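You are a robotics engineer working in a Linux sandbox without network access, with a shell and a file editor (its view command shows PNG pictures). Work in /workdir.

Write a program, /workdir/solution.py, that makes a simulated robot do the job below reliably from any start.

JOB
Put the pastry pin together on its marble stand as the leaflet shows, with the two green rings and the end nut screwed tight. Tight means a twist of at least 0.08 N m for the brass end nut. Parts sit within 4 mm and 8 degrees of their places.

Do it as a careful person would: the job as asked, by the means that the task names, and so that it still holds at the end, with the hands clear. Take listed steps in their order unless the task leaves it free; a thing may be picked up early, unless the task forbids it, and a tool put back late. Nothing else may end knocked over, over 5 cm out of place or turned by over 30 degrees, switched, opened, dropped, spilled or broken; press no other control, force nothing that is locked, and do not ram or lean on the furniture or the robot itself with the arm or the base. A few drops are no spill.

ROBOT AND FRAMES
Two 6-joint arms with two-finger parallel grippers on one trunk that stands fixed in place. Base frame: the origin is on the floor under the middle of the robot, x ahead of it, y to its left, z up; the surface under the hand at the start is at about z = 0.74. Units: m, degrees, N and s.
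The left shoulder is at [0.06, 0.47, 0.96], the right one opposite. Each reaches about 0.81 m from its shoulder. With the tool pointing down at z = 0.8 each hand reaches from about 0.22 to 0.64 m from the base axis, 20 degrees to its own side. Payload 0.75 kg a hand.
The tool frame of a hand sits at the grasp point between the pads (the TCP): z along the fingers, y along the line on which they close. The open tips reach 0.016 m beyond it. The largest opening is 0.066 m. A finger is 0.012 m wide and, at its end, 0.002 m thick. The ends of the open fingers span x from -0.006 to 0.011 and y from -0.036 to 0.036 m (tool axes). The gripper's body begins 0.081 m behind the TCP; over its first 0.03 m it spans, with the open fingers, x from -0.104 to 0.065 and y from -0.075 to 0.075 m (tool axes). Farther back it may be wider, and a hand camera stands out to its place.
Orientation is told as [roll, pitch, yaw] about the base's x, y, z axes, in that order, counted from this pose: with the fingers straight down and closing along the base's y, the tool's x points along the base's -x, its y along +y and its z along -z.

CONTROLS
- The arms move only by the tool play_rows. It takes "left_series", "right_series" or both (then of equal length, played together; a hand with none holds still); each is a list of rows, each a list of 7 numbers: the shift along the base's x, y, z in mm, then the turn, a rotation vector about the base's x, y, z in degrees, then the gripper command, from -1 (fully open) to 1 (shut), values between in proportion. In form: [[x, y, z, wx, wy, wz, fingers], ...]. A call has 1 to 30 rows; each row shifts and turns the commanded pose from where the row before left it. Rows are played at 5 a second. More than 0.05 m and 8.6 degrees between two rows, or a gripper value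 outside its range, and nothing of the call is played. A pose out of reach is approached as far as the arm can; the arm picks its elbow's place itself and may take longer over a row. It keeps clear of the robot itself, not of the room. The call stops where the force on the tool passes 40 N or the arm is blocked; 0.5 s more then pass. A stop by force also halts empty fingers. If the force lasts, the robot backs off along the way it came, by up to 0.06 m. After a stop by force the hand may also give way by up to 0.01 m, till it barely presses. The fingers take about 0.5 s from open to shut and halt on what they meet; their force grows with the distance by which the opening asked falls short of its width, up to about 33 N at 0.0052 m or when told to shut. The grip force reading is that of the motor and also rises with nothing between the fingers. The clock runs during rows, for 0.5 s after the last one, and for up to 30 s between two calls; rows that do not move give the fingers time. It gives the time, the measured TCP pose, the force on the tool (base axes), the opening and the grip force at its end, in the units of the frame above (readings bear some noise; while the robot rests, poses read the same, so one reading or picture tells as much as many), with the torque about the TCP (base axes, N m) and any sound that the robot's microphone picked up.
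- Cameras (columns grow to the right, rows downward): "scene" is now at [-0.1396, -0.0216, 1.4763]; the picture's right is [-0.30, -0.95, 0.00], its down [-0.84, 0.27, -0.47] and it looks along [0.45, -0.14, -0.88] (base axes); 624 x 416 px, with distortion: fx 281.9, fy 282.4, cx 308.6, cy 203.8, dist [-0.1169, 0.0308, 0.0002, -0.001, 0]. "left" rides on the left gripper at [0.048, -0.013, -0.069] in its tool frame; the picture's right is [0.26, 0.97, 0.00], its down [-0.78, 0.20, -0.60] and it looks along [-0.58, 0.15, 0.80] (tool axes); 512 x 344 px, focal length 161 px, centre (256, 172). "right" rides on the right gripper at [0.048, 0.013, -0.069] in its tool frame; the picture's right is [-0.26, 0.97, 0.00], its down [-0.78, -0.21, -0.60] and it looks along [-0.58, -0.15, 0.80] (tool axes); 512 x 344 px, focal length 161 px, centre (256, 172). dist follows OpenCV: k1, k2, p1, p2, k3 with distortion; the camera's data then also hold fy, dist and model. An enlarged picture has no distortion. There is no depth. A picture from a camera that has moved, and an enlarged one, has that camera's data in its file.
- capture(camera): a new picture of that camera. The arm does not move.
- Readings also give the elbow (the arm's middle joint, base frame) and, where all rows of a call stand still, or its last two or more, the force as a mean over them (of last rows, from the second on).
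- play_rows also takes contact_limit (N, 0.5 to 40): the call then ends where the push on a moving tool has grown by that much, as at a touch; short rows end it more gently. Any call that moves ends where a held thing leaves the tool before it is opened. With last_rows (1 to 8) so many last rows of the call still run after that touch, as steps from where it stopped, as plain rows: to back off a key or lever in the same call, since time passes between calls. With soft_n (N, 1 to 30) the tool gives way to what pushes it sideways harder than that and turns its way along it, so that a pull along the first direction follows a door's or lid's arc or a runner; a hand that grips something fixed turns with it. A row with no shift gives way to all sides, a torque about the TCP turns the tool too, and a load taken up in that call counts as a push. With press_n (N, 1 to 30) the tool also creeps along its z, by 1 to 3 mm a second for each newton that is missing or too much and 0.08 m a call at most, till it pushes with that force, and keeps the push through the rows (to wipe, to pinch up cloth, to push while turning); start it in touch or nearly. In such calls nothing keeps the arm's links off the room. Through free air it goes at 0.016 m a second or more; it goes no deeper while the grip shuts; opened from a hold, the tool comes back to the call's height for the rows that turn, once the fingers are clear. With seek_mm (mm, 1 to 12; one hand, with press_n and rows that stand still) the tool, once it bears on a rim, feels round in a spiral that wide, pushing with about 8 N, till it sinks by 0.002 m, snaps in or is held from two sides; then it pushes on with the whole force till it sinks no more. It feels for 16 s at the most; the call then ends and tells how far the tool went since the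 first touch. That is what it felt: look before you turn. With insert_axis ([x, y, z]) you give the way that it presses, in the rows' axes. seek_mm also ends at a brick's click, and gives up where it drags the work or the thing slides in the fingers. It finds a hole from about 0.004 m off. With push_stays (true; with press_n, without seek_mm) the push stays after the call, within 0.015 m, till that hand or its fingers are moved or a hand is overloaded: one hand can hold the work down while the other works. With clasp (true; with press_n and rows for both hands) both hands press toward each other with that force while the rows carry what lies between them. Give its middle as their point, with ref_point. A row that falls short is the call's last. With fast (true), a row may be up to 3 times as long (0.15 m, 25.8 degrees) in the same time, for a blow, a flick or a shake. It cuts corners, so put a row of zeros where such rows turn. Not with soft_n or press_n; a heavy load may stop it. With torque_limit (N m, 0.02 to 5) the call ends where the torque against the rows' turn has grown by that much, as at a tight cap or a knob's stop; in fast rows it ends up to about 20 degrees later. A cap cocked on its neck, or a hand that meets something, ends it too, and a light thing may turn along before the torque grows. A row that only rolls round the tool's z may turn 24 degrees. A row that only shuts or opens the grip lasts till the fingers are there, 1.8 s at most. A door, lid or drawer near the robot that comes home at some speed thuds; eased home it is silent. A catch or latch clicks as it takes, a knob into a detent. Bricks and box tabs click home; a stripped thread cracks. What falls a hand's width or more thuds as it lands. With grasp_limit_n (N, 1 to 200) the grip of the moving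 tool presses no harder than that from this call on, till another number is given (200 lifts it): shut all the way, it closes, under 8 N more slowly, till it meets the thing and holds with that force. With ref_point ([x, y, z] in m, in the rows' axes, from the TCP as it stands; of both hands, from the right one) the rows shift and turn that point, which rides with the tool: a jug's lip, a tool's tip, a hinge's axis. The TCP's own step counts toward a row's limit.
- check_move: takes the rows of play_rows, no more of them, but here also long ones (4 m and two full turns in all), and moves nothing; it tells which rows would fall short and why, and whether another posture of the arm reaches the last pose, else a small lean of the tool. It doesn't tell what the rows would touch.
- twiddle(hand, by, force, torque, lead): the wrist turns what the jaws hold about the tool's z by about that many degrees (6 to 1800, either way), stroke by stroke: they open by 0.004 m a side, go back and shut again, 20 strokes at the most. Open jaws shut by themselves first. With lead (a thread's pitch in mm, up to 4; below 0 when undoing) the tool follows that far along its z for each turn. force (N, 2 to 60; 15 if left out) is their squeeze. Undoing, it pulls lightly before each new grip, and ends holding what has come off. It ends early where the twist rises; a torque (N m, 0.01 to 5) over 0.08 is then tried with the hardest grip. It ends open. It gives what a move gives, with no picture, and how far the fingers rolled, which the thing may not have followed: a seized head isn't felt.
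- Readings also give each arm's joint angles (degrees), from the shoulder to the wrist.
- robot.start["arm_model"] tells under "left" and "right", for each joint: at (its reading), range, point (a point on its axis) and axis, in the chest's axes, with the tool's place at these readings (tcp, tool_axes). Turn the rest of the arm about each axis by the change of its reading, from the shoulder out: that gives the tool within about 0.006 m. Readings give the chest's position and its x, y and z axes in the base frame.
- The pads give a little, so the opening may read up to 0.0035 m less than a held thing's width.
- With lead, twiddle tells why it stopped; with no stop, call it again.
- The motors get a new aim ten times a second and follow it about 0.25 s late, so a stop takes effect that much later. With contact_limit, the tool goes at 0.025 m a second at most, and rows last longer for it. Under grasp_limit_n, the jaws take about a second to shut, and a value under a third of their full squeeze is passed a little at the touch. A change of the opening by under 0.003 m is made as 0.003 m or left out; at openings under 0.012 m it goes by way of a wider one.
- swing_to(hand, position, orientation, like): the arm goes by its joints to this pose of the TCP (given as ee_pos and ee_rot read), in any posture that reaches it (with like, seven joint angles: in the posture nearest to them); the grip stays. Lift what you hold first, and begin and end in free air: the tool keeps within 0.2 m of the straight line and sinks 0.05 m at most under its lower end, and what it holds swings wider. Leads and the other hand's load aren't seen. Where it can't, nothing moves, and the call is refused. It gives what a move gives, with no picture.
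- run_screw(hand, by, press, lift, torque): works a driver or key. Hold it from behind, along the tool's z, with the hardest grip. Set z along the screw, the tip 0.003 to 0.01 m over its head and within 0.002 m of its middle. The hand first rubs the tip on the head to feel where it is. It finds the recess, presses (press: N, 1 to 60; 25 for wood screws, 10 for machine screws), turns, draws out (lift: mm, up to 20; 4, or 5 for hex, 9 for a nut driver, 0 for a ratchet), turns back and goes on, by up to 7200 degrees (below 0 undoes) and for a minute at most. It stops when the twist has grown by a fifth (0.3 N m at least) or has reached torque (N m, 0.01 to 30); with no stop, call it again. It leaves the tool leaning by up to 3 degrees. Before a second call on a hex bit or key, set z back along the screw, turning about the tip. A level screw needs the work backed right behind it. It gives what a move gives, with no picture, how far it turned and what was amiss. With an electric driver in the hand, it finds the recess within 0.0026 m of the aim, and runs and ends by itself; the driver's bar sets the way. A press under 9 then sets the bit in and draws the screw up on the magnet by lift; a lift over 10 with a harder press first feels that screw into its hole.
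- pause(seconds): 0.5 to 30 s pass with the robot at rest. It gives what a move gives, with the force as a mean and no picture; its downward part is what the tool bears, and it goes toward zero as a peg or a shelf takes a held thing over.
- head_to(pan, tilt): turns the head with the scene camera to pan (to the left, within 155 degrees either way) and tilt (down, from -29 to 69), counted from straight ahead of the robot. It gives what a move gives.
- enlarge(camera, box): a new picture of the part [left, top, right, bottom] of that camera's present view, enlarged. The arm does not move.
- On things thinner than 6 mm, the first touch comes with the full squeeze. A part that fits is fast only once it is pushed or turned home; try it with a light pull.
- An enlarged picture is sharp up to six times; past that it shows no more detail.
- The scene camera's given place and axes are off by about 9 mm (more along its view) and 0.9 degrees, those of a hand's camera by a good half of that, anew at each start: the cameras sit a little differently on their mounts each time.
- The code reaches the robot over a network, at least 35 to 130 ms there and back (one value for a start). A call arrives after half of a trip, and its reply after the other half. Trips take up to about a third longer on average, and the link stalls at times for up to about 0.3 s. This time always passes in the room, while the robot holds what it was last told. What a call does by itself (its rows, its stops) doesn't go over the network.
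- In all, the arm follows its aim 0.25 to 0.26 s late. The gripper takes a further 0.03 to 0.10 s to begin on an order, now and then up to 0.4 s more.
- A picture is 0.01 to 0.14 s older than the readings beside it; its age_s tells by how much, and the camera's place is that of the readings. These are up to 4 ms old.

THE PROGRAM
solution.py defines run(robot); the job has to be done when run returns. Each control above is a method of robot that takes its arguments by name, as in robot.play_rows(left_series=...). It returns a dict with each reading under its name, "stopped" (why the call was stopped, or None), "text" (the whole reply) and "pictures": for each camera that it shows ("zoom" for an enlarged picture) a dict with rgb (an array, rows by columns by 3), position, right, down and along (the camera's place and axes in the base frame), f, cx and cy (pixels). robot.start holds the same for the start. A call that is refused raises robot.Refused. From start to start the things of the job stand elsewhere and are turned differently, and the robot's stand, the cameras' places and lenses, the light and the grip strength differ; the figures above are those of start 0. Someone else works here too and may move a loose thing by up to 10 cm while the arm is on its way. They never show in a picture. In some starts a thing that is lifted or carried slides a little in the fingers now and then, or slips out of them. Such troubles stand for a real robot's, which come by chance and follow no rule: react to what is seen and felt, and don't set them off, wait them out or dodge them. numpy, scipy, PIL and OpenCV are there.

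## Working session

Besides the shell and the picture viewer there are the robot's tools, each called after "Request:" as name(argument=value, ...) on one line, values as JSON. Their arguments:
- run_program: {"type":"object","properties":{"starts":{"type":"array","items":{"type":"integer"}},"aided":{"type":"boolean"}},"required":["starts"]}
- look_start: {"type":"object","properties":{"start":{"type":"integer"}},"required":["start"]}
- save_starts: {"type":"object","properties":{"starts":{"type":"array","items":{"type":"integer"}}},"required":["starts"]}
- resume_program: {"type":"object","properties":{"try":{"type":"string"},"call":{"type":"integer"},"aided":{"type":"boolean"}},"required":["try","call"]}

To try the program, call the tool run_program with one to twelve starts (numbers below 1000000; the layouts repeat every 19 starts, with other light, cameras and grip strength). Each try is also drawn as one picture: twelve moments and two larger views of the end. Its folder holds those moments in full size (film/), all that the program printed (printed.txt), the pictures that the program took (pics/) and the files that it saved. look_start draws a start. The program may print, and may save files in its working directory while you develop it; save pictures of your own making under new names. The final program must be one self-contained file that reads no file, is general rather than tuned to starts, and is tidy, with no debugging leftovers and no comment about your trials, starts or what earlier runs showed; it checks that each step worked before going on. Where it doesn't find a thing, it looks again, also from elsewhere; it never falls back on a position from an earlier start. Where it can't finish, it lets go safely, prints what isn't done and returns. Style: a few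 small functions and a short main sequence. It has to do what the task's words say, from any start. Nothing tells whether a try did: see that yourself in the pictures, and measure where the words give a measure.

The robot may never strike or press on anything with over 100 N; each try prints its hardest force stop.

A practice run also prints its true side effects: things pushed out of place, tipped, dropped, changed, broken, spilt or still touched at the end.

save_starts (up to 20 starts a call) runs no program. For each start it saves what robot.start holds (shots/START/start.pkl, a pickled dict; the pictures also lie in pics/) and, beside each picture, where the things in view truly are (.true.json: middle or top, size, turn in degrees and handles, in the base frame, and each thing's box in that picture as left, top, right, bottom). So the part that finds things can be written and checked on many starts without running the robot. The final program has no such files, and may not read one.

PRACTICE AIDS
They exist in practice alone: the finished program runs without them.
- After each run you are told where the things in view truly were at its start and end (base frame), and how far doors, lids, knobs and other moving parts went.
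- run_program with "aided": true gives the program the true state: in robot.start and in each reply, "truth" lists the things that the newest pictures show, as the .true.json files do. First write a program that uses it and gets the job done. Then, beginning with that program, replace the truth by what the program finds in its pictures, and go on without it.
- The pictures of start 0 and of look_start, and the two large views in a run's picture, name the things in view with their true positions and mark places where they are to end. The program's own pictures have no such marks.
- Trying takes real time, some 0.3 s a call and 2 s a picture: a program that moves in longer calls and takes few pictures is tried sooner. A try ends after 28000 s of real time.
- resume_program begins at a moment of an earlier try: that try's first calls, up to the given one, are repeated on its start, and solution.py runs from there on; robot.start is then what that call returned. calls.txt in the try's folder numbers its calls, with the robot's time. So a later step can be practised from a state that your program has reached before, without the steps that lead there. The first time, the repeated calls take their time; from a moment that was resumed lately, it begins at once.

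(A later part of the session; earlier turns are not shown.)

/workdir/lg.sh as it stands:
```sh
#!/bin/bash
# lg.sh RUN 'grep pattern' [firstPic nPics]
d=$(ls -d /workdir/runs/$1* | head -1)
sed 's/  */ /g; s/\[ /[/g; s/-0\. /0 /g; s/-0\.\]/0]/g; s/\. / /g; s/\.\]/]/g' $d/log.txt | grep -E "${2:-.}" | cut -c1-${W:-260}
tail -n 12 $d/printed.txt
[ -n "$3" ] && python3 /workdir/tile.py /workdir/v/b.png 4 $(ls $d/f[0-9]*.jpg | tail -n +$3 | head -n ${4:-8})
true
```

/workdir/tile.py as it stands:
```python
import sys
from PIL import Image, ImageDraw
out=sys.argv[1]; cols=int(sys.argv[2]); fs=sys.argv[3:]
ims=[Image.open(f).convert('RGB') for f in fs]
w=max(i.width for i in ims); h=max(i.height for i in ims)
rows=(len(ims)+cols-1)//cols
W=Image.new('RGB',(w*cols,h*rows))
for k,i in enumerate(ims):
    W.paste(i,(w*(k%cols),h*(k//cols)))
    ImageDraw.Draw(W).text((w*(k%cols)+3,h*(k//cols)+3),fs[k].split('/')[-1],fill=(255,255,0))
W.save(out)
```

```bash
cd /workdir; ./lg.sh 033_start8 'STEP|TROUBLE|COURSE|SEATED|STOP|SOUND|REFUS|TRUE|ADV|HEAD' | head -90
```

```text
[42] HEAD
[43] TRUE [0.458, -0.037, 0.762] 105.0 | barrel [81 -9 66] t90 | green [-25 -46 131] t0 | green [136 -46 -195] t0 | axle [160 -24 40] t90 | loose [19 -15 273] t0 | brass [75 -41 349] t0
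[43] STEP move the loose handle aside real 102s
[44] COURSE left loose handle cost 1.1 spin 120 pen 0
[58] COURSE left table cost 0.7 spin 240 pen 0
[69] HEAD
[70] TRUE [0.458, -0.037, 0.762] 105.0 | barrel [81 -9 66] t90 | green [-25 -46 131] t0 | green [136 -46 -195] t0 | axle [160 -24 40] t90 | loose [23 -15 459] t0 | brass [75 -41 349] t0
[70] STEP lay the barrel on the stand real 137s
[70] COURSE right stand cost 1.1 spin 60 pen 0
[71] COURSE right barrel cost 1.1 spin 70 pen 0
[103] HEAD | barrel [0.2 0.4 0.8]
[104] TRUE [0.458, -0.037, 0.762] 105.0 | barrel [0 0 1] t90 | green [-25 -46 131] t0 | green [136 -46 -195] t0 | axle [161 -24 39] t90 | loose [23 -15 459] t0 | brass [75 -41 349] t0
[104] STEP fit the left ring real 175s
[105] COURSE left green ring cost 2.2 spin 280 pen 0
[113] COURSE right pin cost 1.4 spin 260 pen 0
[124] COURSE left pin cost 1.9 spin 280 pen 0
[134] SEATED green ring [0.4 -0.8 1.1] 3.5
[147] HEAD | barrel [0.3 0.1 5.4] | green ring [-0.1 -0.7 91.1]
[148] TRUE [0.459, -0.037, 0.762] 105.0 | barrel [1 0 5] t90 | green [0 -1 91] t90 | green [137 -46 -195] t0 | axle [162 -24 39] t90 | loose [24 -15 459] t0 | brass [76 -41 350] t0
[148] STEP fit the right ring real 252s
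[149] COURSE right green ring cost 1.0 spin 180 pen 0
[157] COURSE left pin cost 1.3 spin 300 pen 0
[164] COURSE right pin cost 7.5 spin 270 pen 0
[172] SEATED green ring [0.4 0.2 -0.2] 3.5
[185] HEAD | barrel [0.5 0.5 -2.1] | green ring [0.6 0.3 82.5] | green ring [0.3 -0.3 -86.5]
[186] TRUE [0.459, -0.037, 0.762] 105.0 | barrel [1 0 -2] t90 | green [1 -1 83] t90 | green [0 -1 -87] t90 | axle [162 -24 39] t90 | loose [24 -15 459] t0 | brass [76 -41 350] t0
[186] STEP fit the axle real 349s
[187] COURSE left pin cost 1.3 spin 300 pen 0
[198] COURSE right pin cost 5.4 spin 260 pen 4.0
[199] COURSE right axle cost 6.1 spin 230 pen 4.0
[219] SEATED axle [-1.8 -2.7 241 ] 248
[222] SEATED axle [0.4 -1 45.8] 70
[226] COURSE right axle cost 1.4 spin 260 pen 0
[236] ADVANCE axle [0.1 -0.2 45.8] -2 moved [-8.6 38.5 0.6]
[239] ADVANCE axle [0 0.2 8.7] -4 moved [1.8 1 -1 ]
[241] TROUBLE the axle does not go home @ push_home < fit_axle < run < run < <module> < _run_code
[255] HEAD | barrel [0.9 0.9 -10.6] | axle [0.3 -0.5 -109.7] | green ring [1.4 0.9 74 ] | green ring [-0.5 -0.4 -93.1]
[256] TRUE [0.459, -0.037, 0.762] 106.0 | barrel [0 0 -10] t90 | green [0 -1 74] t90 | green [0 -13 -105] t90 | axle [0 -1 -15] t90 | loose [16 -15 459] t0 | brass [70 -41 351] t0
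[256] STEP centre the barrel real 503s
[257] COURSE right barrel cost 1.1 spin 60 pen 0
[278] HEAD | barrel [0.2 0.1 -3.1] | axle [0.3 -0.7 -102.1] | green ring [-0.2 -0.9 81.4] | green ring [-0.8 -0.3 -85.5]
[279] TRUE [0.459, -0.036, 0.762] 105.0 | barrel [0 0 -3] t90 | green [0 -1 82] t90 | green [-2 -13 -98] t90 | axle [0 -1 -7] t90 | loose [24 -15 458] t0 | brass [76 -41 349] t0
[279] STEP fit the axle real 537s
[280] COURSE left pin cost 1.3 spin 300 pen 0
[291] COURSE right axle cost 1.5 spin 270 pen 0
[299] ADVANCE axle [-0.2 -0.5 10.5] -2 moved [0.4 0.9 -1.2]
[302] ADVANCE axle [-0.1 -0.2 8.8] -4 moved [0.3 0.5 -1.2]
[304] TROUBLE the axle does not go home @ push_home < fit_axle < run < run < <module> < _run_code
[318] HEAD | barrel [0.3 0.3 -9.7] | axle [0.3 0 -108.8] | green ring [0.1 -0.6 76.2] | green ring [-1.1 -0.4 -92.7]
[319] TRUE [0.46, -0.036, 0.762] 106.0 | barrel [1 0 -10] t90 | green [0 -1 76] t90 | green [1 -13 -104] t90 | axle [0 -1 -14] t90 | loose [17 -15 459] t0 | brass [71 -41 350] t0
[319] STEP centre the barrel real 634s
[320] COURSE right barrel cost 1.1 spin 60 pen 0
[344] HEAD | barrel [0.2 0.1 -1.9] | axle [0.7 0.2 -100.8] | green ring [-0.6 -1.3 83.9] | green ring [-1.5 0.6 -84.8]
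[345] TRUE [0.459, -0.036, 0.762] 105.0 | barrel [0 0 -2] t90 | green [0 -1 84] t90 | green [-2 -13 -97] t90 | axle [0 -1 -6] t90 | loose [24 -15 458] t0 | brass [76 -41 349] t0
[345] STEP fit the axle real 670s
[346] COURSE left pin cost 1.3 spin 300 pen 0
[358] COURSE right axle cost 1.5 spin 270 pen 0
[362] TROUBLE the right hand does not see the stand @ see_pin < grasp < take_hold < fit_axle < run < run
[376] TROUBLE the green ring is not found @ find < refresh < run < run < <module> < _run_code
[382] HEAD | barrel [0.5 0.6 -18.7] | axle [0.6 -0.7 -120.2] | green ring [0.3 -0.5 -101 ]
[383] TRUE [0.46, -0.036, 0.762] 105.0 | barrel [0 0 -19] t90 | green [1 -12 77] t90 | green [-1 -13 -115] t90 | axle [1 -1 -26] t90 | loose [25 -15 458] t0 | brass [77 -41 349] t0
[383] STEP centre the barrel real 763s
[384] COURSE right barrel cost 1.2 spin 60 pen 0
[409] HEAD | barrel [0.3 0.2 -9.3] | axle [0.1 -1 -111.1] | green ring [-0.3 -0.7 -91.7]
[410] TRUE [0.46, -0.035, 0.762] 105.0 | barrel [-1 0 -9] t90 | green [0 -13 86] t90 | green [0 -13 -107] t90 | axle [0 -1 -16] t90 | loose [26 -15 457] t0 | brass [78 -41 348] t0
[410] STEP centre the barrel real 814s
[411] COURSE right barrel cost 1.1 spin 60 pen 0
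[436] HEAD | barrel [0.2 0.1 -2.6] | axle [0.1 -0.9 -104.2] | green ring [-0.7 -0.2 -84.9]
[437] TRUE [0.461, -0.034, 0.762] 104.0 | barrel [0 0 -3] t90 | green [2 -13 93] t90 | green [-1 -13 -99] t90 | axle [0 -1 -9] t90 | loose [35 -15 456] t0 | brass [85 -41 346] t0
[437] STEP fit the left ring real 866s
[438] COURSE left green ring cost 63.8 spin 250 pen 0
[441] TROUBLE the green ring is not where it was @ grasp < pick < fit_ring < run < run < <module>
[451] TROUBLE the green ring is not found @ find < refresh < run < run < <module> < _run_code
[457] HEAD | barrel [0.3 0.2 -2.9] | axle [0.4 -0.5 -104.5] | green ring [-0.9 0.2 -85.3]
[458] TRUE [0.461, -0.034, 0.762] 104.0 | barrel [0 0 -3] t90 | green [2 -13 92] t90 | green [-2 -13 -100] t90 | axle [0 -1 -10] t90 | loose [35 -15 456] t0 | brass [85 -41 346] t0
[458] STEP fit the left ring real 922s
[459] COURSE left green ring cost 45.0 spin 250 pen 0
[462] TROUBLE the green ring is not where it was @ grasp < pick < fit_ring < run < run < <module>
[472] HEAD | barrel [0.4 0.3 -2.7] | axle [0.4 -0.6 -104.2] | green ring [-0.5 0.2 -84.9]
[473] TRUE [0.461, -0.034, 0.762] 105.0 | barrel [1 0 -3] t90 | green [0 -13 93] t90 | green [0 -13 -99] t90 | axle [0 -1 -9] t90 | loose [27 -15 456] t0 | brass [79 -41 347] t0
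[473] STEP fit the left ring real 953s
[474] COURSE left green ring cost 64.2 spin 250 pen 0
[477] TROUBLE the green ring is not where it was @ grasp < pick < fit_ring < run < run < <module>
[487] HEAD | barrel [0.5 0.5 -2.9] | axle [0.7 -0.1 -104.4] | green ring [-0.9 0.7 -85.1]
[488] TRUE [0.461, -0.034, 0.762] 105.0 | barrel [0 0 -3] t90 | green [0 -13 92] t90 | green [0 -13 -100] t90 | axle [1 -1 -10] t90 | loose [27 -15 456] t0 | brass [79 -41 347] t0
[488] STEP fit the left ring real 986s
[489] COURSE left green ring cost 44.0 spin 250 pen 0
[492] TROUBLE the green ring is not where it was @ grasp < pick < fit_ring < run < run < <module>
While trying to fit the axle: the axle does not go home.
While trying to fit the axle: the axle does not go home.
```

View /workdir/start0/pics/000_scene.png

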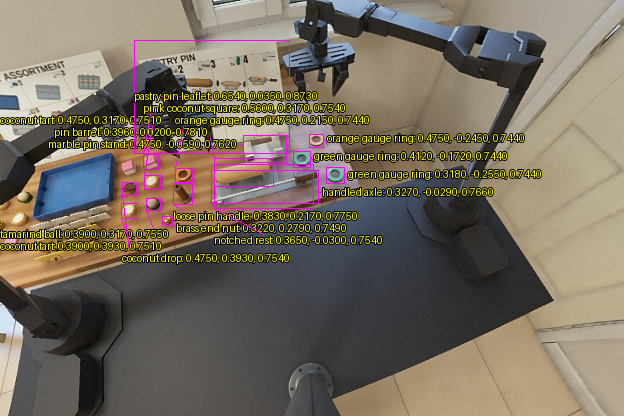

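```bash
cd /workdir; sed 's/  */ /g' runs/033_start8/log.txt | awk -F'[][]' '$2>=186 && $2<=256' | cut -c1-230
```

```text
[186] TRUE [0.459, -0.037, 0.762] 105.0 | barrel [ 1. 0. -2.] t90 | green [ 1. -1. 83.] t90 | green [ 0. -1. -87.] t90 | axle [162. -24. 39.] t90 | loose [ 24. -15. 459.] t0 | brass [ 76. -41. 350.] t0
[186] STEP fit the axle real 349s
[187] COURSE left pin cost 1.3 spin 300 pen 0
[189] f040 left 0.79 left[0.1 0.2 0.6 0.1 0. 0. ] stand[-0.2 -0.2 0. -0. 0. -0.1] barrel[-0.4 -0.4 0.3 0.3 -0.2 -0. ] n ring[ 0.2 -0.2 -0.5 0.1 0. 0. ] n ring[ 0.1 -0.2 0.1 0. 0. -0. ]
[190] settle left [ 0.5 -0.3 0. ]0.1
[197] settle left [-2.3 -3.6 1.9]0.2 [-1.9 -2.4 1.8]0.6 [-1.2 -1.3 0.9]0.2 [-0.1 -0.8 2. ]0.3 [ 1.4 -0.4 1.5]0.5 [ 0.3 -0.6 1.6]0.1 [ 0.5 -0.3 1.2]0.5
[198] COURSE right pin cost 5.4 spin 260 pen 4.0
[199] COURSE right axle cost 6.1 spin 230 pen 4.0
[201] f041 right 0.89 right[ 0. 0. 0.3 -0. 0. -0. ] axle[-0.6 0.1 -0.1 -0. 0. -0.1]
[202] settle right [0.1 0.4 0.6]0.6
[203] f042 right 0.84 right[-0. -0. 0. -0. 0. -0.] axle[ 0. 0.2 -0. -0. 0. 0.1]
[205] settle right [-1.6 0.2 0.1]0.4 [-0.1 -0.4 -0.3]0.3
[206] fingers right 0 -> 7.0 32.9
[209] f043 scene 0.83 stand[ 0. 0.3 0. 0. -0. 0. ]
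[209] f043 scene 0.85 barrel[ 0.3 0.2 -8.2 -0.1 0.1 0. ]
[209] f043 scene 0.85 n ring[-0. 0. 0.2 -0.1 -0.1 -0. ]
[209] f043 scene 0.95 n ring[-0.2 0. -0.1 -0. -0.1 -0. ]
[209] f043 scene 0.88 axle[ 1.6 0.1 0.2 0. -0. 0.1]
[213] settle right [ 0.6 -1.6 -1.3]0.1 [ 1.1 -0.6 1. ]0.2 [ 0.8 -0.9 1.2]0.2 [ 0.3 -0.9 0.4]0.2
[214] f044 scene 0.85 stand[-0. 0. 0. -0. 0. -0.]
[214] f044 scene 0.82 barrel[ 0. 0.1 -0.2 -0.1 0.1 -0. ]
[214] f044 scene 0.79 n ring[-0.1 0.1 0.1 -0.1 -0.1 -0. ]
[214] f044 scene 0.94 n ring[-0. -0.1 -0. -0. -0.1 -0. ]
[214] f044 scene 0.9 axle[-0.2 0.3 -0. 0.1 0.2 0.4]
[215] settle right [ 0.1 -1.2 -0.3]0.6
[216] f045 scene 0.85 stand[-0. -0. 0. -0. 0. -0.]
[216] f045 scene 0.82 barrel[ 0.1 0.1 -0. -0.1 0.1 -0. ]
[216] f045 scene 0.81 n ring[-0. 0. 0. -0.1 -0.1 -0. ]
[216] f045 scene 0.94 n ring[-0. -0.1 -0. -0. -0.1 -0. ]
[216] f045 scene 0.89 axle[ 0.2 0.3 -0.1 0.1 0.4 0.3]
[217] settle right [ 0.6 -1. 0.7]0.3
[219] f046 scene 0.84 stand[ 0. -0. 0. 0. -0. 0.]
[219] f046 scene 0.79 barrel[ 0.1 0.1 -0.1 -0.1 0.1 -0. ]
[219] f046 scene 0.84 n ring[-0. 0. 0. -0.2 -0.1 -0. ]
[219] f046 scene 0.97 n ring[-0.1 -0. 0. 0.1 -0.1 -0. ]
[219] f046 scene 0.89 axle[ 0.3 0.1 0.2 0.1 -0.6 0.2]
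[219] SEATED axle [ -1.8 -2.7 241. ] 248
[222] f047 scene 0.82 stand[ 0. -0. 0. -0. 0. -0.]
[222] f047 scene 0.8 barrel[ 0.4 0.4 -3.8 0.3 -0.2 -0. ]
[222] f047 scene 0.72 n ring[-0.1 0.1 1.3 0. 0.9 0. ]
[222] f047 scene 0.42 n ring[-0.8 0.5 1.8 0.1 0.1 0. ]
[222] f047 scene 0.77 axle[-0.7 -0. -1. 0.1 -0.4 0.3]
[222] SEATED axle [ 0.4 -1. 45.8] 70
[226] COURSE right axle cost 1.4 spin 260 pen 0
[228] f048 right 0.69 right[-0. -0.4 0.2 -0.2 -0.1 0. ] stand[ 0. 0.4 0. 0. -0. 0.1] barrel[-0.2 -0.3 0. -0.3 -0. 0. ] axle[-0. -0.2 0. -0.1 -0. 0. ] n ring[ 0.1 -0.1 -0.1 -0. -0. -0. ] n ring[-0.1 -0.1 -0.2 -0. -0. -0. ]
[229] settle right [-0.4 -1.8 -1.9]0.2
[230] f049 right 0.71 right[-0.1 -0.1 -0. -0. 0. 0. ] stand[ 0.3 0.2 0. -0. 0. -0. ] barrel[ 0.1 -0.1 0. -0. -0. 0. ] axle[-0.1 -0. -0. -0.1 0. -0. ] n ring[ 0.1 -0.2 -0.1 -0. -0. -0. ] n ring[ 0.2 -0.1 -0. 0. -0. -0. ]
[233] settle right [ 0.3 -1. -1.6]0.4 [-0.2 -1. -1.7]0.3 [-0.3 -0. -1.1]0.2
[234] fingers right 0 -> 24.1 32.8
[236] ADVANCE axle [ 0.1 -0.2 45.8] -2 moved [-8.6 38.5 0.6]
[238] f050 scene 0.88 stand[-0.1 -0.4 0. 0. -0. 0.2]
[238] f050 scene 0.84 barrel[-0. 0.1 2.6 -0.1 0.4 -0. ]
[238] f050 scene 0.69 axle[-0. 0.2 -8.7 -0. 0.2 0. ]
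[238] f050 scene 0.83 n ring[-0.2 0.1 -1.1 -0. -0.2 -0. ]
[238] f050 scene 0.39 n ring[-0.8 0.5 2.1 0.1 0. 0. ]
[239] ADVANCE axle [0. 0.2 8.7] -4 moved [ 1.8 1. -1. ]
[241] f051 scene 0.86 stand[ 0.2 0. 0. 0. -0. 0.3]
[241] f051 scene 0.85 barrel[ 0.1 0.1 0.2 -0.2 0.3 -0. ]
[241] f051 scene 0.7 axle[-0.2 0.1 -8.6 -0.2 0.1 -0. ]
[241] f051 scene 0.78 n ring[ 0. -0.1 0. 0. -0. -0. ]
[241] f051 scene 0.54 n ring[-0.5 0.3 2.2 0. 0.1 0. ]
[241] TROUBLE the axle does not go home @ push_home < fit_axle < run < run < <module> < _run_code
[254] f052 scene 0.78 stand[-0.3 -0.4 0. 0. -0. 0.1]
[254] f052 scene 0.81 handle[-0.4 -0.9 -0. -0. 0. 0. ]
[254] f052 scene 0.83 nd nut[-0.1 -0.7 0. -0. 0. 0. ]
[255] f053 scene 0.85 stand[ 0. 0.1 0. -0. 0. -0. ]
[255] f053 scene 0.75 barrel[ 0. 0.1 0.8 0.1 -0.2 0. ]
[255] f053 scene 0.74 axle[ 0.6 -0.4 -0.5 0.3 -0.1 -0. ]
[255] f053 scene 0.81 n ring[-0.1 -0. 0. 0.4 -0.3 -0. ]
[255] f053 scene 0.47 n ring[-0.2 0.2 -0.2 0. -0.1 -0. ]
[255] HEAD | barrel [ 0.9 0.9 -10.6] | axle [ 0.3 -0.5 -109.7] | green ring [ 1.4 0.9 74. ] | green ring [ -0.5 -0.4 -93.1]
[256] TRUE [0.459, -0.037, 0.762] 106.0 | barrel [ -0. 0. -10.] t90 | green [-0. -1. 74.] t90 | green [ -0. -13. -105.] t90 | axle [ 0. -1. -15.] t90 | loose [ 16. -15. 459.] t0 | brass [ 70. -41. 351.] t0
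[256] STEP centre the barrel real 503s
```

```bash
cd /workdir; python3 tile.py v/b.png 2 runs/033_start8/f046.jpg runs/033_start8/f047.jpg runs/033_start8/f048.jpg runs/033_start8/f050.jpg; ls runs/033_start8/pics | tail -5; grep -E "^(21[7-9]|22[0-6]) " -A1 runs/033_start8/raw.txt | cut -c1-700
```

```text
527_zoom.png
528_scene.json
528_scene.png
532_zoom.json
532_zoom.png
217 play_rows {'right_series': (3, [[0.3, -0.1, -0.2, 0.41, 0.24, 0.3, 1.0], [0.0, -0.0, 0.0, -0.0, -0.0, -0.0, 1.0]])} 
    time_s: 408.1 | left_ee_pos: [0.4363, 0.0529, 0.798] | left_ee_rot: [-35.2, -33.5, -56.9] | left_ft_force: [-0.4, 1.1, -0.4] | left_mean force: [0.18, 0.96, 0.12] | left_torque: [0.03, 0.04, 0.02] | left_gripper_width: 0.0371 | left_grasp_force: 0.0 | left_joint angles: [33.4, 49.0, 0.0, 77.4, 58.2, 56.5, -69.9] | left_elbow: [0.282, 0.3241, 1.1119] | right_ee_pos: [0.5483, -0.3634, 0.7914] | right_ee_rot: [7.8, -19.8, 105.4] | right_ft_force: [-12.0, -0.3, 0.8] | right_mean force: [-12.29, -0.37, 0.69] | right_torque: [-0.09, -0.09, -0.07] | right_gripper_width: 0.007 | right_grasp_force: 32.9 | right_joint angles: [5.3, 49.2, 0.0, 67.3, 18.4, 76.0, -108.0] | right_elbow: [0.325, -0.446
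218 play_rows {'right_series': (11, [[-1.5, 5.3, 7.9, -0.25, -0.78, 0.12, 1.0], [-0.8, 3.4, 0.1, 0.05, 0.02, -0.02, 1.0]])} 
    time_s: 410.9 | left_ee_pos: [0.4363, 0.0529, 0.798] | left_ee_rot: [-35.2, -33.6, -56.9] | left_ft_force: [0.9, 0.5, 0.0] | left_mean force: [0.25, 0.76, -0.11] | left_torque: [0.07, 0.04, 0.01] | left_gripper_width: 0.0371 | left_grasp_force: 0.0 | left_joint angles: [33.4, 49.0, 0.0, 77.4, 58.2, 56.5, -69.9] | left_elbow: [0.282, 0.3241, 1.1119] | right_ee_pos: [0.5406, -0.3383, 0.7894] | right_ee_rot: [8.1, -20.1, 105.2] | right_ft_force: [14.3, 2.1, -6.3] | right_mean force: [14.47, 1.0, -6.26] | right_torque: [-0.05, 0.09, 0.13] | right_gripper_width: 0.007 | right_grasp_force: 32.8 | right_joint angles: [8.0, 48.6, 0.0, 68.9, 19.4, 74.5, -106.0] | right_elbow: [0.322, -0.4331, 1.1
219 enlarge {'camera': 'scene', 'box': [293, 175, 450, 280]} 
    3.83 times; it has an f, cx and cy of its own
220 play_rows {'right_series': (30, [[-0.8, -1.1, -2.9, -0.09, 0.17, 0.07, 1.0], [-1.6, 6.0, 0.2, 0.03, -0.0, 0.01, 1.0]])} 
    time_s: 418.4 | left_ee_pos: [0.4364, 0.0528, 0.7982] | left_ee_rot: [-35.2, -33.6, -56.8] | left_ft_force: [-0.6, -0.4, 0.5] | left_torque: [0.09, 0.04, -0.02] | left_gripper_width: 0.0371 | left_grasp_force: 0.0 | left_joint angles: [33.3, 48.9, 0.0, 77.4, 58.2, 56.5, -69.9] | left_elbow: [0.282, 0.3241, 1.1119] | right_ee_pos: [0.4948, -0.1671, 0.793] | right_ee_rot: [7.6, -20.1, 105.7] | right_ft_force: [-11.8, -6.2, 0.0] | right_torque: [-0.05, -0.21, 0.03] | right_gripper_width: 0.007 | right_grasp_force: 33.3 | right_joint angles: [27.1, 49.6, 0.0, 66.0, 22.5, 69.7, -88.9] | right_elbow: [0.2978, -0.348, 1.1091] | right joints allow a turn about the tool's z of: [260.0, -80.0] | c
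221 play_rows {'right_series': (5, [[-1.7, 6.0, 0.2, 0.03, 0.01, 0.0, 1.0], [-1.7, 6.0, 0.2, 0.02, 0.0, 0.01, 1.0]])} 
    time_s: 420.0 | left_ee_pos: [0.4364, 0.0527, 0.7983] | left_ee_rot: [-35.2, -33.6, -56.8] | left_ft_force: [-0.6, 0.6, -0.1] | left_mean force: [0.4, 0.06, 0.14] | left_torque: [0.08, 0.03, -0.04] | left_gripper_width: 0.0371 | left_grasp_force: 0.0 | left_joint angles: [33.4, 48.9, 0.0, 77.4, 58.2, 56.5, -69.9] | left_elbow: [0.282, 0.3241, 1.1119] | right_ee_pos: [0.491, -0.1516, 0.793] | right_ee_rot: [7.6, -20.0, 105.5] | right_ft_force: [-11.1, -7.7, 2.0] | right_mean force: [-11.01, -7.98, 1.14] | right_torque: [0.11, -0.15, 0.03] | right_gripper_width: 0.007 | right_grasp_force: 32.9 | right_joint angles: [28.7, 50.4, 0.0, 64.5, 22.6, 69.8, -86.9] | right_elbow: [0.2961, -0.3411,
222 enlarge {'camera': 'scene', 'box': [278, 193, 397, 272]} 
    5.17 times; it has an f, cx and cy of its own
223 play_rows {'right_series': (1, [[2.3, -6.3, 3.2, -0.16, -0.53, -0.28, 1.0]])} 
    time_s: 421.6 | left_ee_pos: [0.4364, 0.0526, 0.7983] | left_ee_rot: [-35.2, -33.6, -56.9] | left_ft_force: [0.4, 0.4, 0.0] | left_torque: [0.1, 0.04, -0.04] | left_gripper_width: 0.0371 | left_grasp_force: 0.1 | left_joint angles: [33.4, 48.9, 0.0, 77.4, 58.2, 56.5, -69.9] | left_elbow: [0.282, 0.3241, 1.1119] | right_ee_pos: [0.4911, -0.1516, 0.7931] | right_ee_rot: [7.6, -20.0, 105.5] | right_ft_force: [4.3, 2.7, -1.0] | right_torque: [0.01, 0.12, -0.02] | right_gripper_width: 0.007 | right_grasp_force: 32.7 | right_joint angles: [28.7, 50.4, 0.0, 64.4, 22.5, 69.8, -86.9] | right_elbow: [0.2961, -0.3411, 1.1049] | right joints allow a turn about the tool's z of: [260.0, -80.0] | chest
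224 play_rows {'right_series': (3, [[0, 0, 0, 0, 0, 0, -0.030303030303030276], [0, 0, 0, 0, 0, 0, -0.030303030303030276]])} 
    time_s: 423.0 | left_ee_pos: [0.4363, 0.0525, 0.7984] | left_ee_rot: [-35.2, -33.6, -56.9] | left_ft_force: [-0.6, 0.1, -0.3] | left_mean force: [0.26, 0.2, -0.21] | left_torque: [0.08, 0.03, -0.02] | left_gripper_width: 0.0371 | left_grasp_force: 0.1 | left_joint angles: [33.4, 48.9, 0.0, 77.4, 58.2, 56.5, -69.9] | left_elbow: [0.282, 0.3241, 1.1119] | right_ee_pos: [0.4913, -0.152, 0.7926] | right_ee_rot: [7.6, -20.0, 105.5] | right_ft_force: [6.7, 3.7, -1.6] | right_mean force: [6.8, 3.81, -1.47] | right_torque: [-0.1, 0.1, 0.05] | right_gripper_width: 0.0341 | right_grasp_force: 0.0 | right_joint angles: [28.7, 50.4, 0.0, 64.5, 22.5, 69.8, -86.9] | right_elbow: [0.2961, -0.3411, 1.10
225 play_rows {'right_series': (7, [[5.1, -1.0, 8.4, 0.31, -0.9, -0.38, -0.030303030303030276], [1.5, 0.4, 12.5, 0.01, 0.01, -0.01, -0.030303030303030276]])} 
    time_s: 425.0 | left_ee_pos: [0.4363, 0.0524, 0.7984] | left_ee_rot: [-35.2, -33.6, -56.9] | left_ft_force: [0.3, 1.3, -0.7] | left_mean force: [0.32, 0.36, -0.55] | left_torque: [0.06, 0.02, 0.02] | left_gripper_width: 0.0371 | left_grasp_force: 0.2 | left_joint angles: [33.4, 48.9, 0.0, 77.4, 58.2, 56.5, -69.9] | left_elbow: [0.282, 0.3241, 1.1119] | right_ee_pos: [0.498, -0.1488, 0.8419] | right_ee_rot: [7.7, -20.0, 105.6] | right_ft_force: [0.4, 1.7, -4.7] | right_mean force: [0.85, 1.2, -4.91] | right_torque: [0.14, -0.1, 0.01] | right_gripper_width: 0.0341 | right_grasp_force: 0.1 | right_joint angles: [28.6, 48.0, 0.0, 59.3, 21.7, 77.0, -84.0] | right_elbow: [0.2911, -0.3438, 1.11
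226 play_rows {'right_series': (3, [[0, 0, 0, 0, 0, 0, -0.5151515151515151], [0, 0, 0, 0, 0, 0, -0.5151515151515151]])} 
    time_s: 426.6 | left_ee_pos: [0.4363, 0.0523, 0.7985] | left_ee_rot: [-35.2, -33.6, -56.9] | left_ft_force: [0.9, 0.5, -0.5] | left_mean force: [0.33, 0.14, -0.17] | left_torque: [0.05, 0.01, -0.05] | left_gripper_width: 0.0371 | left_grasp_force: 0.1 | left_joint angles: [33.4, 48.9, 0.0, 77.4, 58.2, 56.5, -69.9] | left_elbow: [0.282, 0.3241, 1.1119] | right_ee_pos: [0.4985, -0.149, 0.8426] | right_ee_rot: [7.6, -20.0, 105.6] | right_ft_force: [1.9, 1.2, -4.4] | right_mean force: [2.07, 1.34, -5.0] | right_torque: [0.07, -0.09, -0.02] | right_gripper_width: 0.0501 | right_grasp_force: 0.0 | right_joint angles: [28.6, 47.9, 0.0, 59.2, 21.6, 77.1, -84.0] | right_elbow: [0.29, -0.344, 1.11
```

View /workdir/v/b.png

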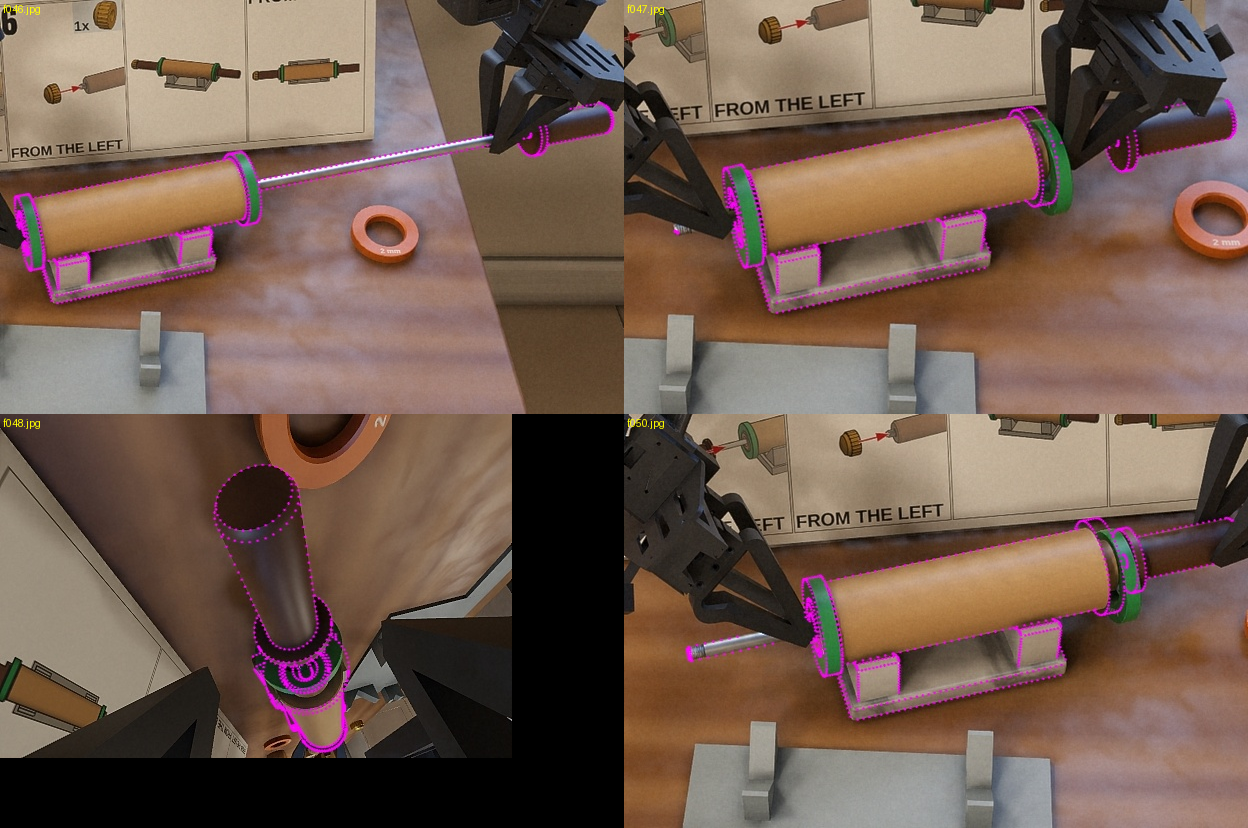

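```bash
cd /workdir; ./lg.sh 033_start6 'STEP|TROUBLE|SEATED|STOP|SOUND|REFUS|TRUE|ADV' | head -32; echo; sed 's/  */ /g' runs/033_start6/log.txt | grep -E "f04[6-9]|f05[0-6]" | cut -c1-200;  echo; ./lg.sh 032_start2 'STEP|TROUBLE|SEATED|STOP|SOUND|REFUS|TRUE|ADV|HEAD' | head -50
```

```text
[47] TRUE [0.525, -0.062, 0.762] 92.0 | barrel [105 -9 52] t90 | green [-1 -46 -132] t0 | green [143 -46 -235] t0 | axle [170 -24 -3] t90 | loose [-9 -15 131] t0 | brass [72 -41 202] t0
[47] STEP move the loose handle aside real 109s
[72] TRUE [0.525, -0.062, 0.762] 92.0 | barrel [105 -9 52] t90 | green [-1 -46 -132] t0 | green [143 -46 -235] t0 | axle [170 -24 -3] t90 | loose [145 -15 270] t0 | brass [72 -41 202] t0
[72] STEP lay the barrel on the stand real 140s
[99] TRUE [0.525, -0.062, 0.762] 92.0 | barrel [0 0 5] t90 | green [-1 -46 -132] t0 | green [143 -46 -235] t0 | axle [169 -24 -2] t90 | loose [145 -15 270] t0 | brass [72 -41 202] t0
[99] STEP fit the left ring real 173s
[154] SEATED green ring [-0.6 0 0 ] 3.5
[168] TRUE [0.525, -0.062, 0.762] 92.0 | barrel [1 0 13] t90 | green [-1 -46 -132] t0 | green [0 -1 97] t90 | axle [169 -24 -2] t90 | loose [145 -15 270] t0 | brass [72 -41 202] t0
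[168] STEP centre the barrel real 291s
[189] TRUE [0.525, -0.062, 0.762] 92.0 | barrel [0 0 3] t90 | green [-1 -46 -132] t0 | green [0 -1 87] t90 | axle [169 -24 -2] t90 | loose [145 -15 270] t0 | brass [72 -41 202] t0
[189] STEP fit the right ring real 318s
[226] SEATED green ring [0.4 0.6 -0.4] 3.5
[240] TRUE [0.525, -0.062, 0.762] 92.0 | barrel [0 0 -4] t90 | green [0 -1 -89] t90 | green [-1 -1 83] t90 | axle [169 -24 -2] t90 | loose [145 -15 270] t0 | brass [72 -41 202] t0
[240] STEP fit the axle real 423s
[274] SEATED axle [-0.2 -0.8 239.8] 248
[277] SEATED axle [-0.4 -1.5 48.1] 70
[289] ADVANCE axle [-0.1 -0.1 47.7] -2 moved [0 40.1 -0.2]
[304] TRUE [0.525, -0.062, 0.762] 92.0 | barrel [0 0 -11] t90 | green [1 -13 -106] t90 | green [-1 -1 76] t91 | axle [0 -1 -15] t90 | loose [145 -15 270] t0 | brass [72 -41 202] t0
[304] STEP centre the barrel real 588s
[328] TRUE [0.525, -0.062, 0.762] 92.0 | barrel [0 0 -4] t90 | green [0 -13 -98] t90 | green [-1 -1 84] t90 | axle [0 -1 -8] t90 | loose [145 -15 270] t0 | brass [72 -41 202] t0
[328] STEP fit the right ring real 634s
[332] TROUBLE the green ring is not where it was @ grasp < pick < fit_ring < run < run < <module>
[343] TRUE [0.525, -0.062, 0.762] 92.0 | barrel [0 0 -2] t90 | green [0 -13 -97] t90 | green [-1 -1 85] t90 | axle [0 -1 -6] t90 | loose [145 -15 270] t0 | brass [72 -41 202] t0
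[343] STEP fit the right ring real 665s
[347] TROUBLE the green ring is not where it was @ grasp < pick < fit_ring < run < run < <module>
[358] TRUE [0.525, -0.062, 0.762] 92.0 | barrel [0 0 2] t90 | green [0 -13 -93] t90 | green [0 -1 88] t90 | axle [0 -1 -2] t90 | loose [145 -15 270] t0 | brass [72 -41 202] t0
[358] STEP fit the right ring real 698s
[362] TROUBLE the green ring is not where it was @ grasp < pick < fit_ring < run < run < <module>
[373] TRUE [0.523, -0.06, 0.762] 95.0 | barrel [0 0 6] t90 | green [1 -13 -90] t90 | green [0 -1 91] t90 | axle [0 -1 0] t90 | loose [128 -15 275] t0 | brass [60 -41 203] t0
[373] STEP move the end nut aside real 731s
[396] TRUE [0.523, -0.06, 0.762] 95.0 | barrel [0 0 6] t90 | green [1 -13 -90] t90 | green [0 -1 91] t90 | axle [0 -1 0] t90 | loose [128 -15 275] t0 | brass [113 -41 457] t0
[396] STEP fit the right ring real 775s

[243] f046 left 0.83 left[-0.1 0.2 0.3 0. -0.1 0. ] stand[-0. -0.3 0. -0. 0. -0.1] barrel[-0.3 -0.1 -1.2 0.1 -0.2 0. ] n ring[-0.1 -0.1 0. 0. -0. -0. ] n ring[ 0.2 -0.5 0.5 0. -0. 0. ]
[256] f047 right 0.79 right[-0. 0.1 0.4 0.1 0. 0. ] axle[-0.9 -0. -0.2 -0.1 -0. -0.1]
[259] f048 right 0.82 right[-0. 0. 0.1 0. 0. -0. ] axle[-0. -0. -0.1 -0.1 -0. -0.1]
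[266] f049 scene 0.86 stand[-0.1 0.5 0. 0. -0. 0.2]
[266] f049 scene 0.79 barrel[-0. -0.4 -8.9 -0.1 0. 0. ]
[266] f049 scene 0.74 n ring[ 0. -0.2 2.7 0.1 -0.1 -0. ]
[266] f049 scene 0.9 n ring[-0.3 0.2 -1.5 0.2 -0. 0. ]
[266] f049 scene 0.85 axle[ 1.7 0.2 1.6 0. -0.4 -0.2]
[269] f050 scene 0.88 stand[ 0. 0. 0. 0. -0. 0.]
[269] f050 scene 0.95 barrel[-0.2 -0.2 -0.8 0.1 -0.1 0. ]
[269] f050 scene 0.84 n ring[-0.3 0.2 0.6 -0. -0.1 -0. ]
[269] f050 scene 0.82 n ring[-0.1 0.1 0.5 0.2 0.3 0. ]
[269] f050 scene 0.84 axle[-1.5 0.5 -0.5 -0. 1. 0.7]
[271] f051 scene 0.87 stand[ 0. -0. 0. -0. 0. -0.]
[271] f051 scene 0.9 barrel[ 0.2 0.2 -0.8 0.1 -0.1 0. ]
[271] f051 scene 0.79 n ring[-0.1 0. 0.8 -0. 0. 0. ]
[271] f051 scene 0.81 n ring[ 0. 0. 0.9 -0.2 0. -0. ]
[271] f051 scene 0.87 axle[ 1.5 -0.2 1. 0. -0.8 -0.5]
[274] f052 scene 0.9 stand[ 0.1 -0. 0. -0. 0. -0. ]
[274] f052 scene 0.91 barrel[ 0. 0. -0.1 0.1 -0. 0. ]
[274] f052 scene 0.83 n ring[-0. 0. 0.1 -0.1 -0.1 -0. ]
[274] f052 scene 0.89 n ring[-0.1 0. 0.3 0. 0. 0. ]
[274] f052 scene 0.92 axle[-0.4 -0.2 -0.2 0. -0.7 -0.1]
[277] f053 scene 0.88 stand[ 0. -0.1 0. 0. -0. 0. ]
[277] f053 scene 0.94 barrel[ 0. 0.1 1.3 -0. -0. -0. ]
[277] f053 scene 0.61 n ring[ 0.2 -0.1 -1.2 0.1 0. 0. ]
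[277] f053 scene 0.94 n ring[ 0. -0.1 -1.5 -0. -0.1 -0. ]
[277] f053 scene 0.79 axle[-0.6 -0.2 -0.9 -0. -0.2 -0. ]
[283] f054 right 0.67 right[ 0.1 -0.1 0. -0.2 -0. -0.1] stand[-0.2 0. 0. 0. -0. 0.3] barrel[ 0.1 -0.2 -0. -0.4 0.1 -0. ] axle[ 0. -0.1 0.3 -0.1 -0. -0. ] n ring[-0.1 -0.2 -0.3 -0. -0. -0. ] n ring[ 0.
[285] f055 right 0.6 right[-0.2 0. 0.1 -0.1 0. 0. ] stand[ 0.4 0. 0. -0. 0. -0. ] barrel[-0. 0.1 0. -0.2 -0. 0. ] axle[ 0.1 -0. 0.1 -0.1 -0.1 0. ] n ring[-0.1 -0. -0.1 -0. 0. 0. ] n ring[ 0. -0.1 -0. 
[291] f056 scene 0.89 stand[-0.3 -0.2 0. -0. 0. -0.4]
[291] f056 scene 0.74 barrel[-0.6 0.5 -0.4 -0.6 0. -0. ]
[291] f056 scene 0.46 axle[ 0.2 -0.1 -1.9 -0.2 -0.2 -0. ]
[291] f056 scene 0.5 n ring[-0.4 0.7 -7.6 -0. 0.2 0. ]
[291] f056 scene 0.96 n ring[-0. -0.1 0.2 0.5 -0.2 0. ]

[49] TROUBLE the green ring is not found @ find < refresh < run < run < <module> < _run_code
[53] HEAD
[54] TRUE [0.457, -0.104, 0.762] 86.0 | barrel [83 -9 14] t90 | green [-12 -46 -130] t0 | green [130 -46 -257] t0 | axle [150 -24 -39] t90 | loose [89 -15 235] t0 | brass [-3 -41 107] t0
[54] STEP move the loose handle aside real 142s
[77] HEAD
[78] TRUE [0.457, -0.104, 0.762] 86.0 | barrel [83 -9 14] t90 | green [-12 -46 -130] t0 | green [130 -46 -257] t0 | axle [150 -24 -39] t90 | loose [130 -15 230] t0 | brass [-3 -41 107] t0
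[78] STEP move the end nut aside real 177s
[99] HEAD
[100] TRUE [0.457, -0.104, 0.762] 86.0 | barrel [83 -9 14] t90 | green [-12 -46 -130] t0 | green [130 -46 -257] t0 | axle [150 -24 -39] t90 | loose [130 -15 230] t0 | brass [166 -41 306] t0
[100] STEP lay the barrel on the stand real 206s
[123] HEAD | barrel [0.2 0.2 -0.1]
[124] TRUE [0.457, -0.104, 0.762] 86.0 | barrel [0 0 0] t90 | green [-12 -46 -130] t0 | green [130 -46 -257] t0 | axle [149 -24 -37] t90 | loose [130 -15 230] t0 | brass [166 -41 306] t0
[124] STEP fit the left ring real 237s
[167] SEATED green ring [-1.4 -0.2 3.9] 4.5
[176] HEAD | barrel [0.3 0.3 -4.1] | green ring [-0.4 -0.1 84.2]
[177] TRUE [0.457, -0.104, 0.762] 86.0 | barrel [0 0 -4] t90 | green [-12 -46 -130] t0 | green [0 0 84] t90 | axle [149 -24 -37] t90 | loose [130 -15 230] t0 | brass [166 -41 306] t0
[177] STEP fit the right ring real 318s
[193] SEATED green ring [1.1 -0.7 0.1] 4.5
[202] HEAD | barrel [0.3 0.3 -3.8] | green ring [-0.9 -0.8 -88.4] | green ring [-0.3 -0.2 84.4]
[203] TRUE [0.457, -0.104, 0.762] 86.0 | barrel [0 0 -4] t90 | green [-1 -1 -88] t90 | green [0 0 84] t90 | axle [149 -24 -37] t90 | loose [130 -15 230] t0 | brass [166 -41 306] t0
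[203] STEP fit the axle real 355s
[232] SEATED axle [0.4 0.5 240.7] 248
[235] SEATED axle [-0.4 -0.8 46.9] 70
[261] HEAD | barrel [0.2 0 -4 ] | axle [0.2 -1.1 -94.1] | green ring [-1.1 -1 -88.6] | green ring [-0.2 -0.3 80.8]
[262] TRUE [0.457, -0.104, 0.762] 86.0 | barrel [0 0 -4] t90 | green [-1 -1 -89] t90 | green [0 -1 80] t90 | axle [-1 -1 1] t90 | loose [130 -15 230] t0 | brass [166 -41 306] t0
[262] STEP fit the loose handle real 495s
[284] SEATED loose handle [-1.1 -2.1 61.9] 69
[302] HEAD | barrel [0.3 0 -3.6] | axle [-0.1 -1.1 -93.5] | loose handle [1.2 0 86.3] | green ring [-1 -0.7 -88.1] | green ring [-0.1 -0.5 82.1]
[303] TRUE [0.457, -0.104, 0.762] 86.0 | barrel [0 0 -4] t90 | green [-1 -1 -88] t90 | green [0 -1 82] t90 | axle [-1 -1 1] t90 | loose [-1 -2 121] t90 | brass [166 -41 306] t0
[303] STEP screw the nut tight real 594s
    ~~~~~~~~~^^^^^^^^^^^^^^
  File "solution.py", line 1233, in start_nut
    crank.turn(push=1.5)
    ~~~~~~~~~~^^^^^^^^^^
  File "solution.py", line 1392, in cturn
    r=_turn(s,*a,**k); log('twist',s.angle,round(r,2)); return r
  File "solution.py", line 1210, in turn
    loaded = self.felt()
  File "solution.py", line 1217, in felt
    torque = arm.reply['left_torque'] + np.cross((arm.pose - nut)[:3, 3] / 1000, arm.reply['left_mean force'])
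                                                                                 ~~~~~~~~~^^^^^^^^^^^^^^^^^^^
KeyError: 'left_mean force'
```

```bash
cd /workdir; ./lg.sh 033_start13 'STEP|TROUBLE|SEATED|STOP|SOUND|REFUS|TRUE|ADV|search' | head -70
```

```text
[10] search scene stand True [585 -14.16 732.99] [-0.14 0.99 0 ]
[10] search scene barrel True [482.29 26.14 780.96] [-0.01 1 0 ]
[10] search scene axle True [416.62 -119.44 765.96] [0.02 -1 0 ]
[10] search scene leaflet True [671.1 -34.3 740.03] [0.07 1 0 ]
[12] search scene loose handle True [469.55 225.92 739.99] [0 0 1]
[12] search scene end nut True [379.25 221.42 740 ] [0 0 1]
[12] search scene green ring True [502.18 -226.16 744.49] [0 0 1]
[12] search scene green ring True [559.17 100.59 744.49] [0 0 1]
[44] TRUE [0.568, -0.005, 0.762] 99.0 | barrel [94 -9 55] t90 | green [8 -46 118] t0 | green [114 -46 -197] t0 | axle [169 -24 15] t90 | loose [77 -15 255] t0 | brass [167 -41 264] t0
[44] STEP move the loose handle aside real 104s
[54] STOPPED stopped in row 6 (left hand): the held thing left the tool; the commanded pose is now the measured one
[54] TROUBLE the left arm was stopped: stopped in row 6 (left hand): the held thing left the tool; the commanded pose is now the measured one @ play < follow < travel < put_down < move_aside < run
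[62] search scene loose handle True [496.26 245.77 758.91] [0.98 0.19 -0.09]
[63] TRUE [0.568, -0.005, 0.762] 99.0 | barrel [94 -9 55] t90 | green [8 -46 118] t0 | green [114 -46 -197] t0 | axle [169 -24 15] t90 | loose [12 -34 272] t96 | brass [167 -41 264] t0
[63] STEP move the loose handle aside real 135s
[85] TRUE [0.568, -0.005, 0.762] 99.0 | barrel [94 -9 55] t90 | green [8 -46 118] t0 | green [114 -46 -197] t0 | axle [169 -24 15] t90 | loose [98 -34 339] t96 | brass [167 -41 264] t0
[85] STEP lay the barrel on the stand real 162s
[116] TRUE [0.568, -0.005, 0.762] 99.0 | barrel [0 0 -5] t90 | green [8 -46 118] t0 | green [114 -46 -197] t0 | axle [168 -24 15] t90 | loose [98 -34 339] t96 | brass [167 -41 264] t0
[116] STEP fit the left ring real 201s
[148] SEATED green ring [-1.3 -0.3 0.2] 3.5
[163] TRUE [0.567, -0.006, 0.762] 98.0 | barrel [-1 0 0] t90 | green [-1 -1 84] t90 | green [110 -46 -198] t0 | axle [167 -24 13] t90 | loose [103 -34 338] t96 | brass [170 -41 262] t0
[163] STEP fit the right ring real 281s
[192] TROUBLE the right hand does not see the stand @ see_pin < line_up < fit_ring < run < run < <module>
[206] TRUE [0.569, -0.005, 0.762] 99.0 | barrel [0 0 -9] t90 | green [1 -1 76] t90 | green [324 216 -423] t9 | axle [169 -24 16] t90 | loose [99 -34 339] t96 | brass [168 -41 264] t0
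[206] STEP centre the barrel real 375s
[207] SOUND ['heard: thud']
[207] TROUBLE the right arm cannot reach its goal @ travel < grasp < centre_barrel < run < run < <module>
[211] search scene green ring False [329.15 -481.07 1007.87] [-0.28 0.07 0.96]
[212] search left green ring False [329.15 -481.07 1007.87] [-0.28 0.07 0.96]
[213] search right green ring False [329.15 -481.07 1007.87] [-0.28 0.07 0.96]
[213] TROUBLE the green ring is not found @ find < refresh < run < run < <module> < _run_code
[217] search scene green ring False [329.15 -481.07 1007.87] [-0.28 0.07 0.96]
[218] search left green ring False [329.15 -481.07 1007.87] [-0.28 0.07 0.96]
[219] search right green ring False [329.15 -481.07 1007.87] [-0.28 0.07 0.96]
[219] TROUBLE the green ring is not found @ find < refresh < run < run < <module> < _run_code
[223] search scene green ring False [329.15 -481.07 1007.87] [-0.28 0.07 0.96]
[224] search left green ring False [329.15 -481.07 1007.87] [-0.28 0.07 0.96]
[225] search right green ring False [329.15 -481.07 1007.87] [-0.28 0.07 0.96]
[225] TROUBLE the green ring is not found @ find < refresh < run < run < <module> < _run_code
[229] search scene green ring False [329.15 -481.07 1007.87] [-0.28 0.07 0.96]
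[230] search left green ring False [329.15 -481.07 1007.87] [-0.28 0.07 0.96]
[231] search right green ring False [329.15 -481.07 1007.87] [-0.28 0.07 0.96]
[231] TROUBLE the green ring is not found @ find < refresh < run < run < <module> < _run_code
[235] search scene green ring False [329.15 -481.07 1007.87] [-0.28 0.07 0.96]
[236] search left green ring False [329.15 -481.07 1007.87] [-0.28 0.07 0.96]
[237] search right green ring False [329.15 -481.07 1007.87] [-0.28 0.07 0.96]
[237] TROUBLE the green ring is not found @ find < refresh < run < run < <module> < _run_code
[241] search scene green ring False [329.15 -481.07 1007.87] [-0.28 0.07 0.96]
[242] search left green ring False [329.15 -481.07 1007.87] [-0.28 0.07 0.96]
[243] search right green ring False [329.15 -481.07 1007.87] [-0.28 0.07 0.96]
[243] TROUBLE the green ring is not found @ find < refresh < run < run < <module> < _run_code
While trying to move the loose handle aside: the left arm was stopped: stopped in row 6 (left hand): the held thing left the tool; the commanded pose is now the measured one.
While trying to fit the right ring: the right hand does not see the stand.
While trying to centre the barrel: the right arm cannot reach its goal.
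While trying to centre the barrel: the green ring is not found.
While trying to centre the barrel: the green ring is not found.
While trying to centre the barrel: the green ring is not found.
While trying to centre the barrel: the green ring is not found.
While trying to centre the barrel: the green ring is not found.
While trying to centre the barrel: the green ring is not found.
Not done: centre the barrel, and the steps after it.
```

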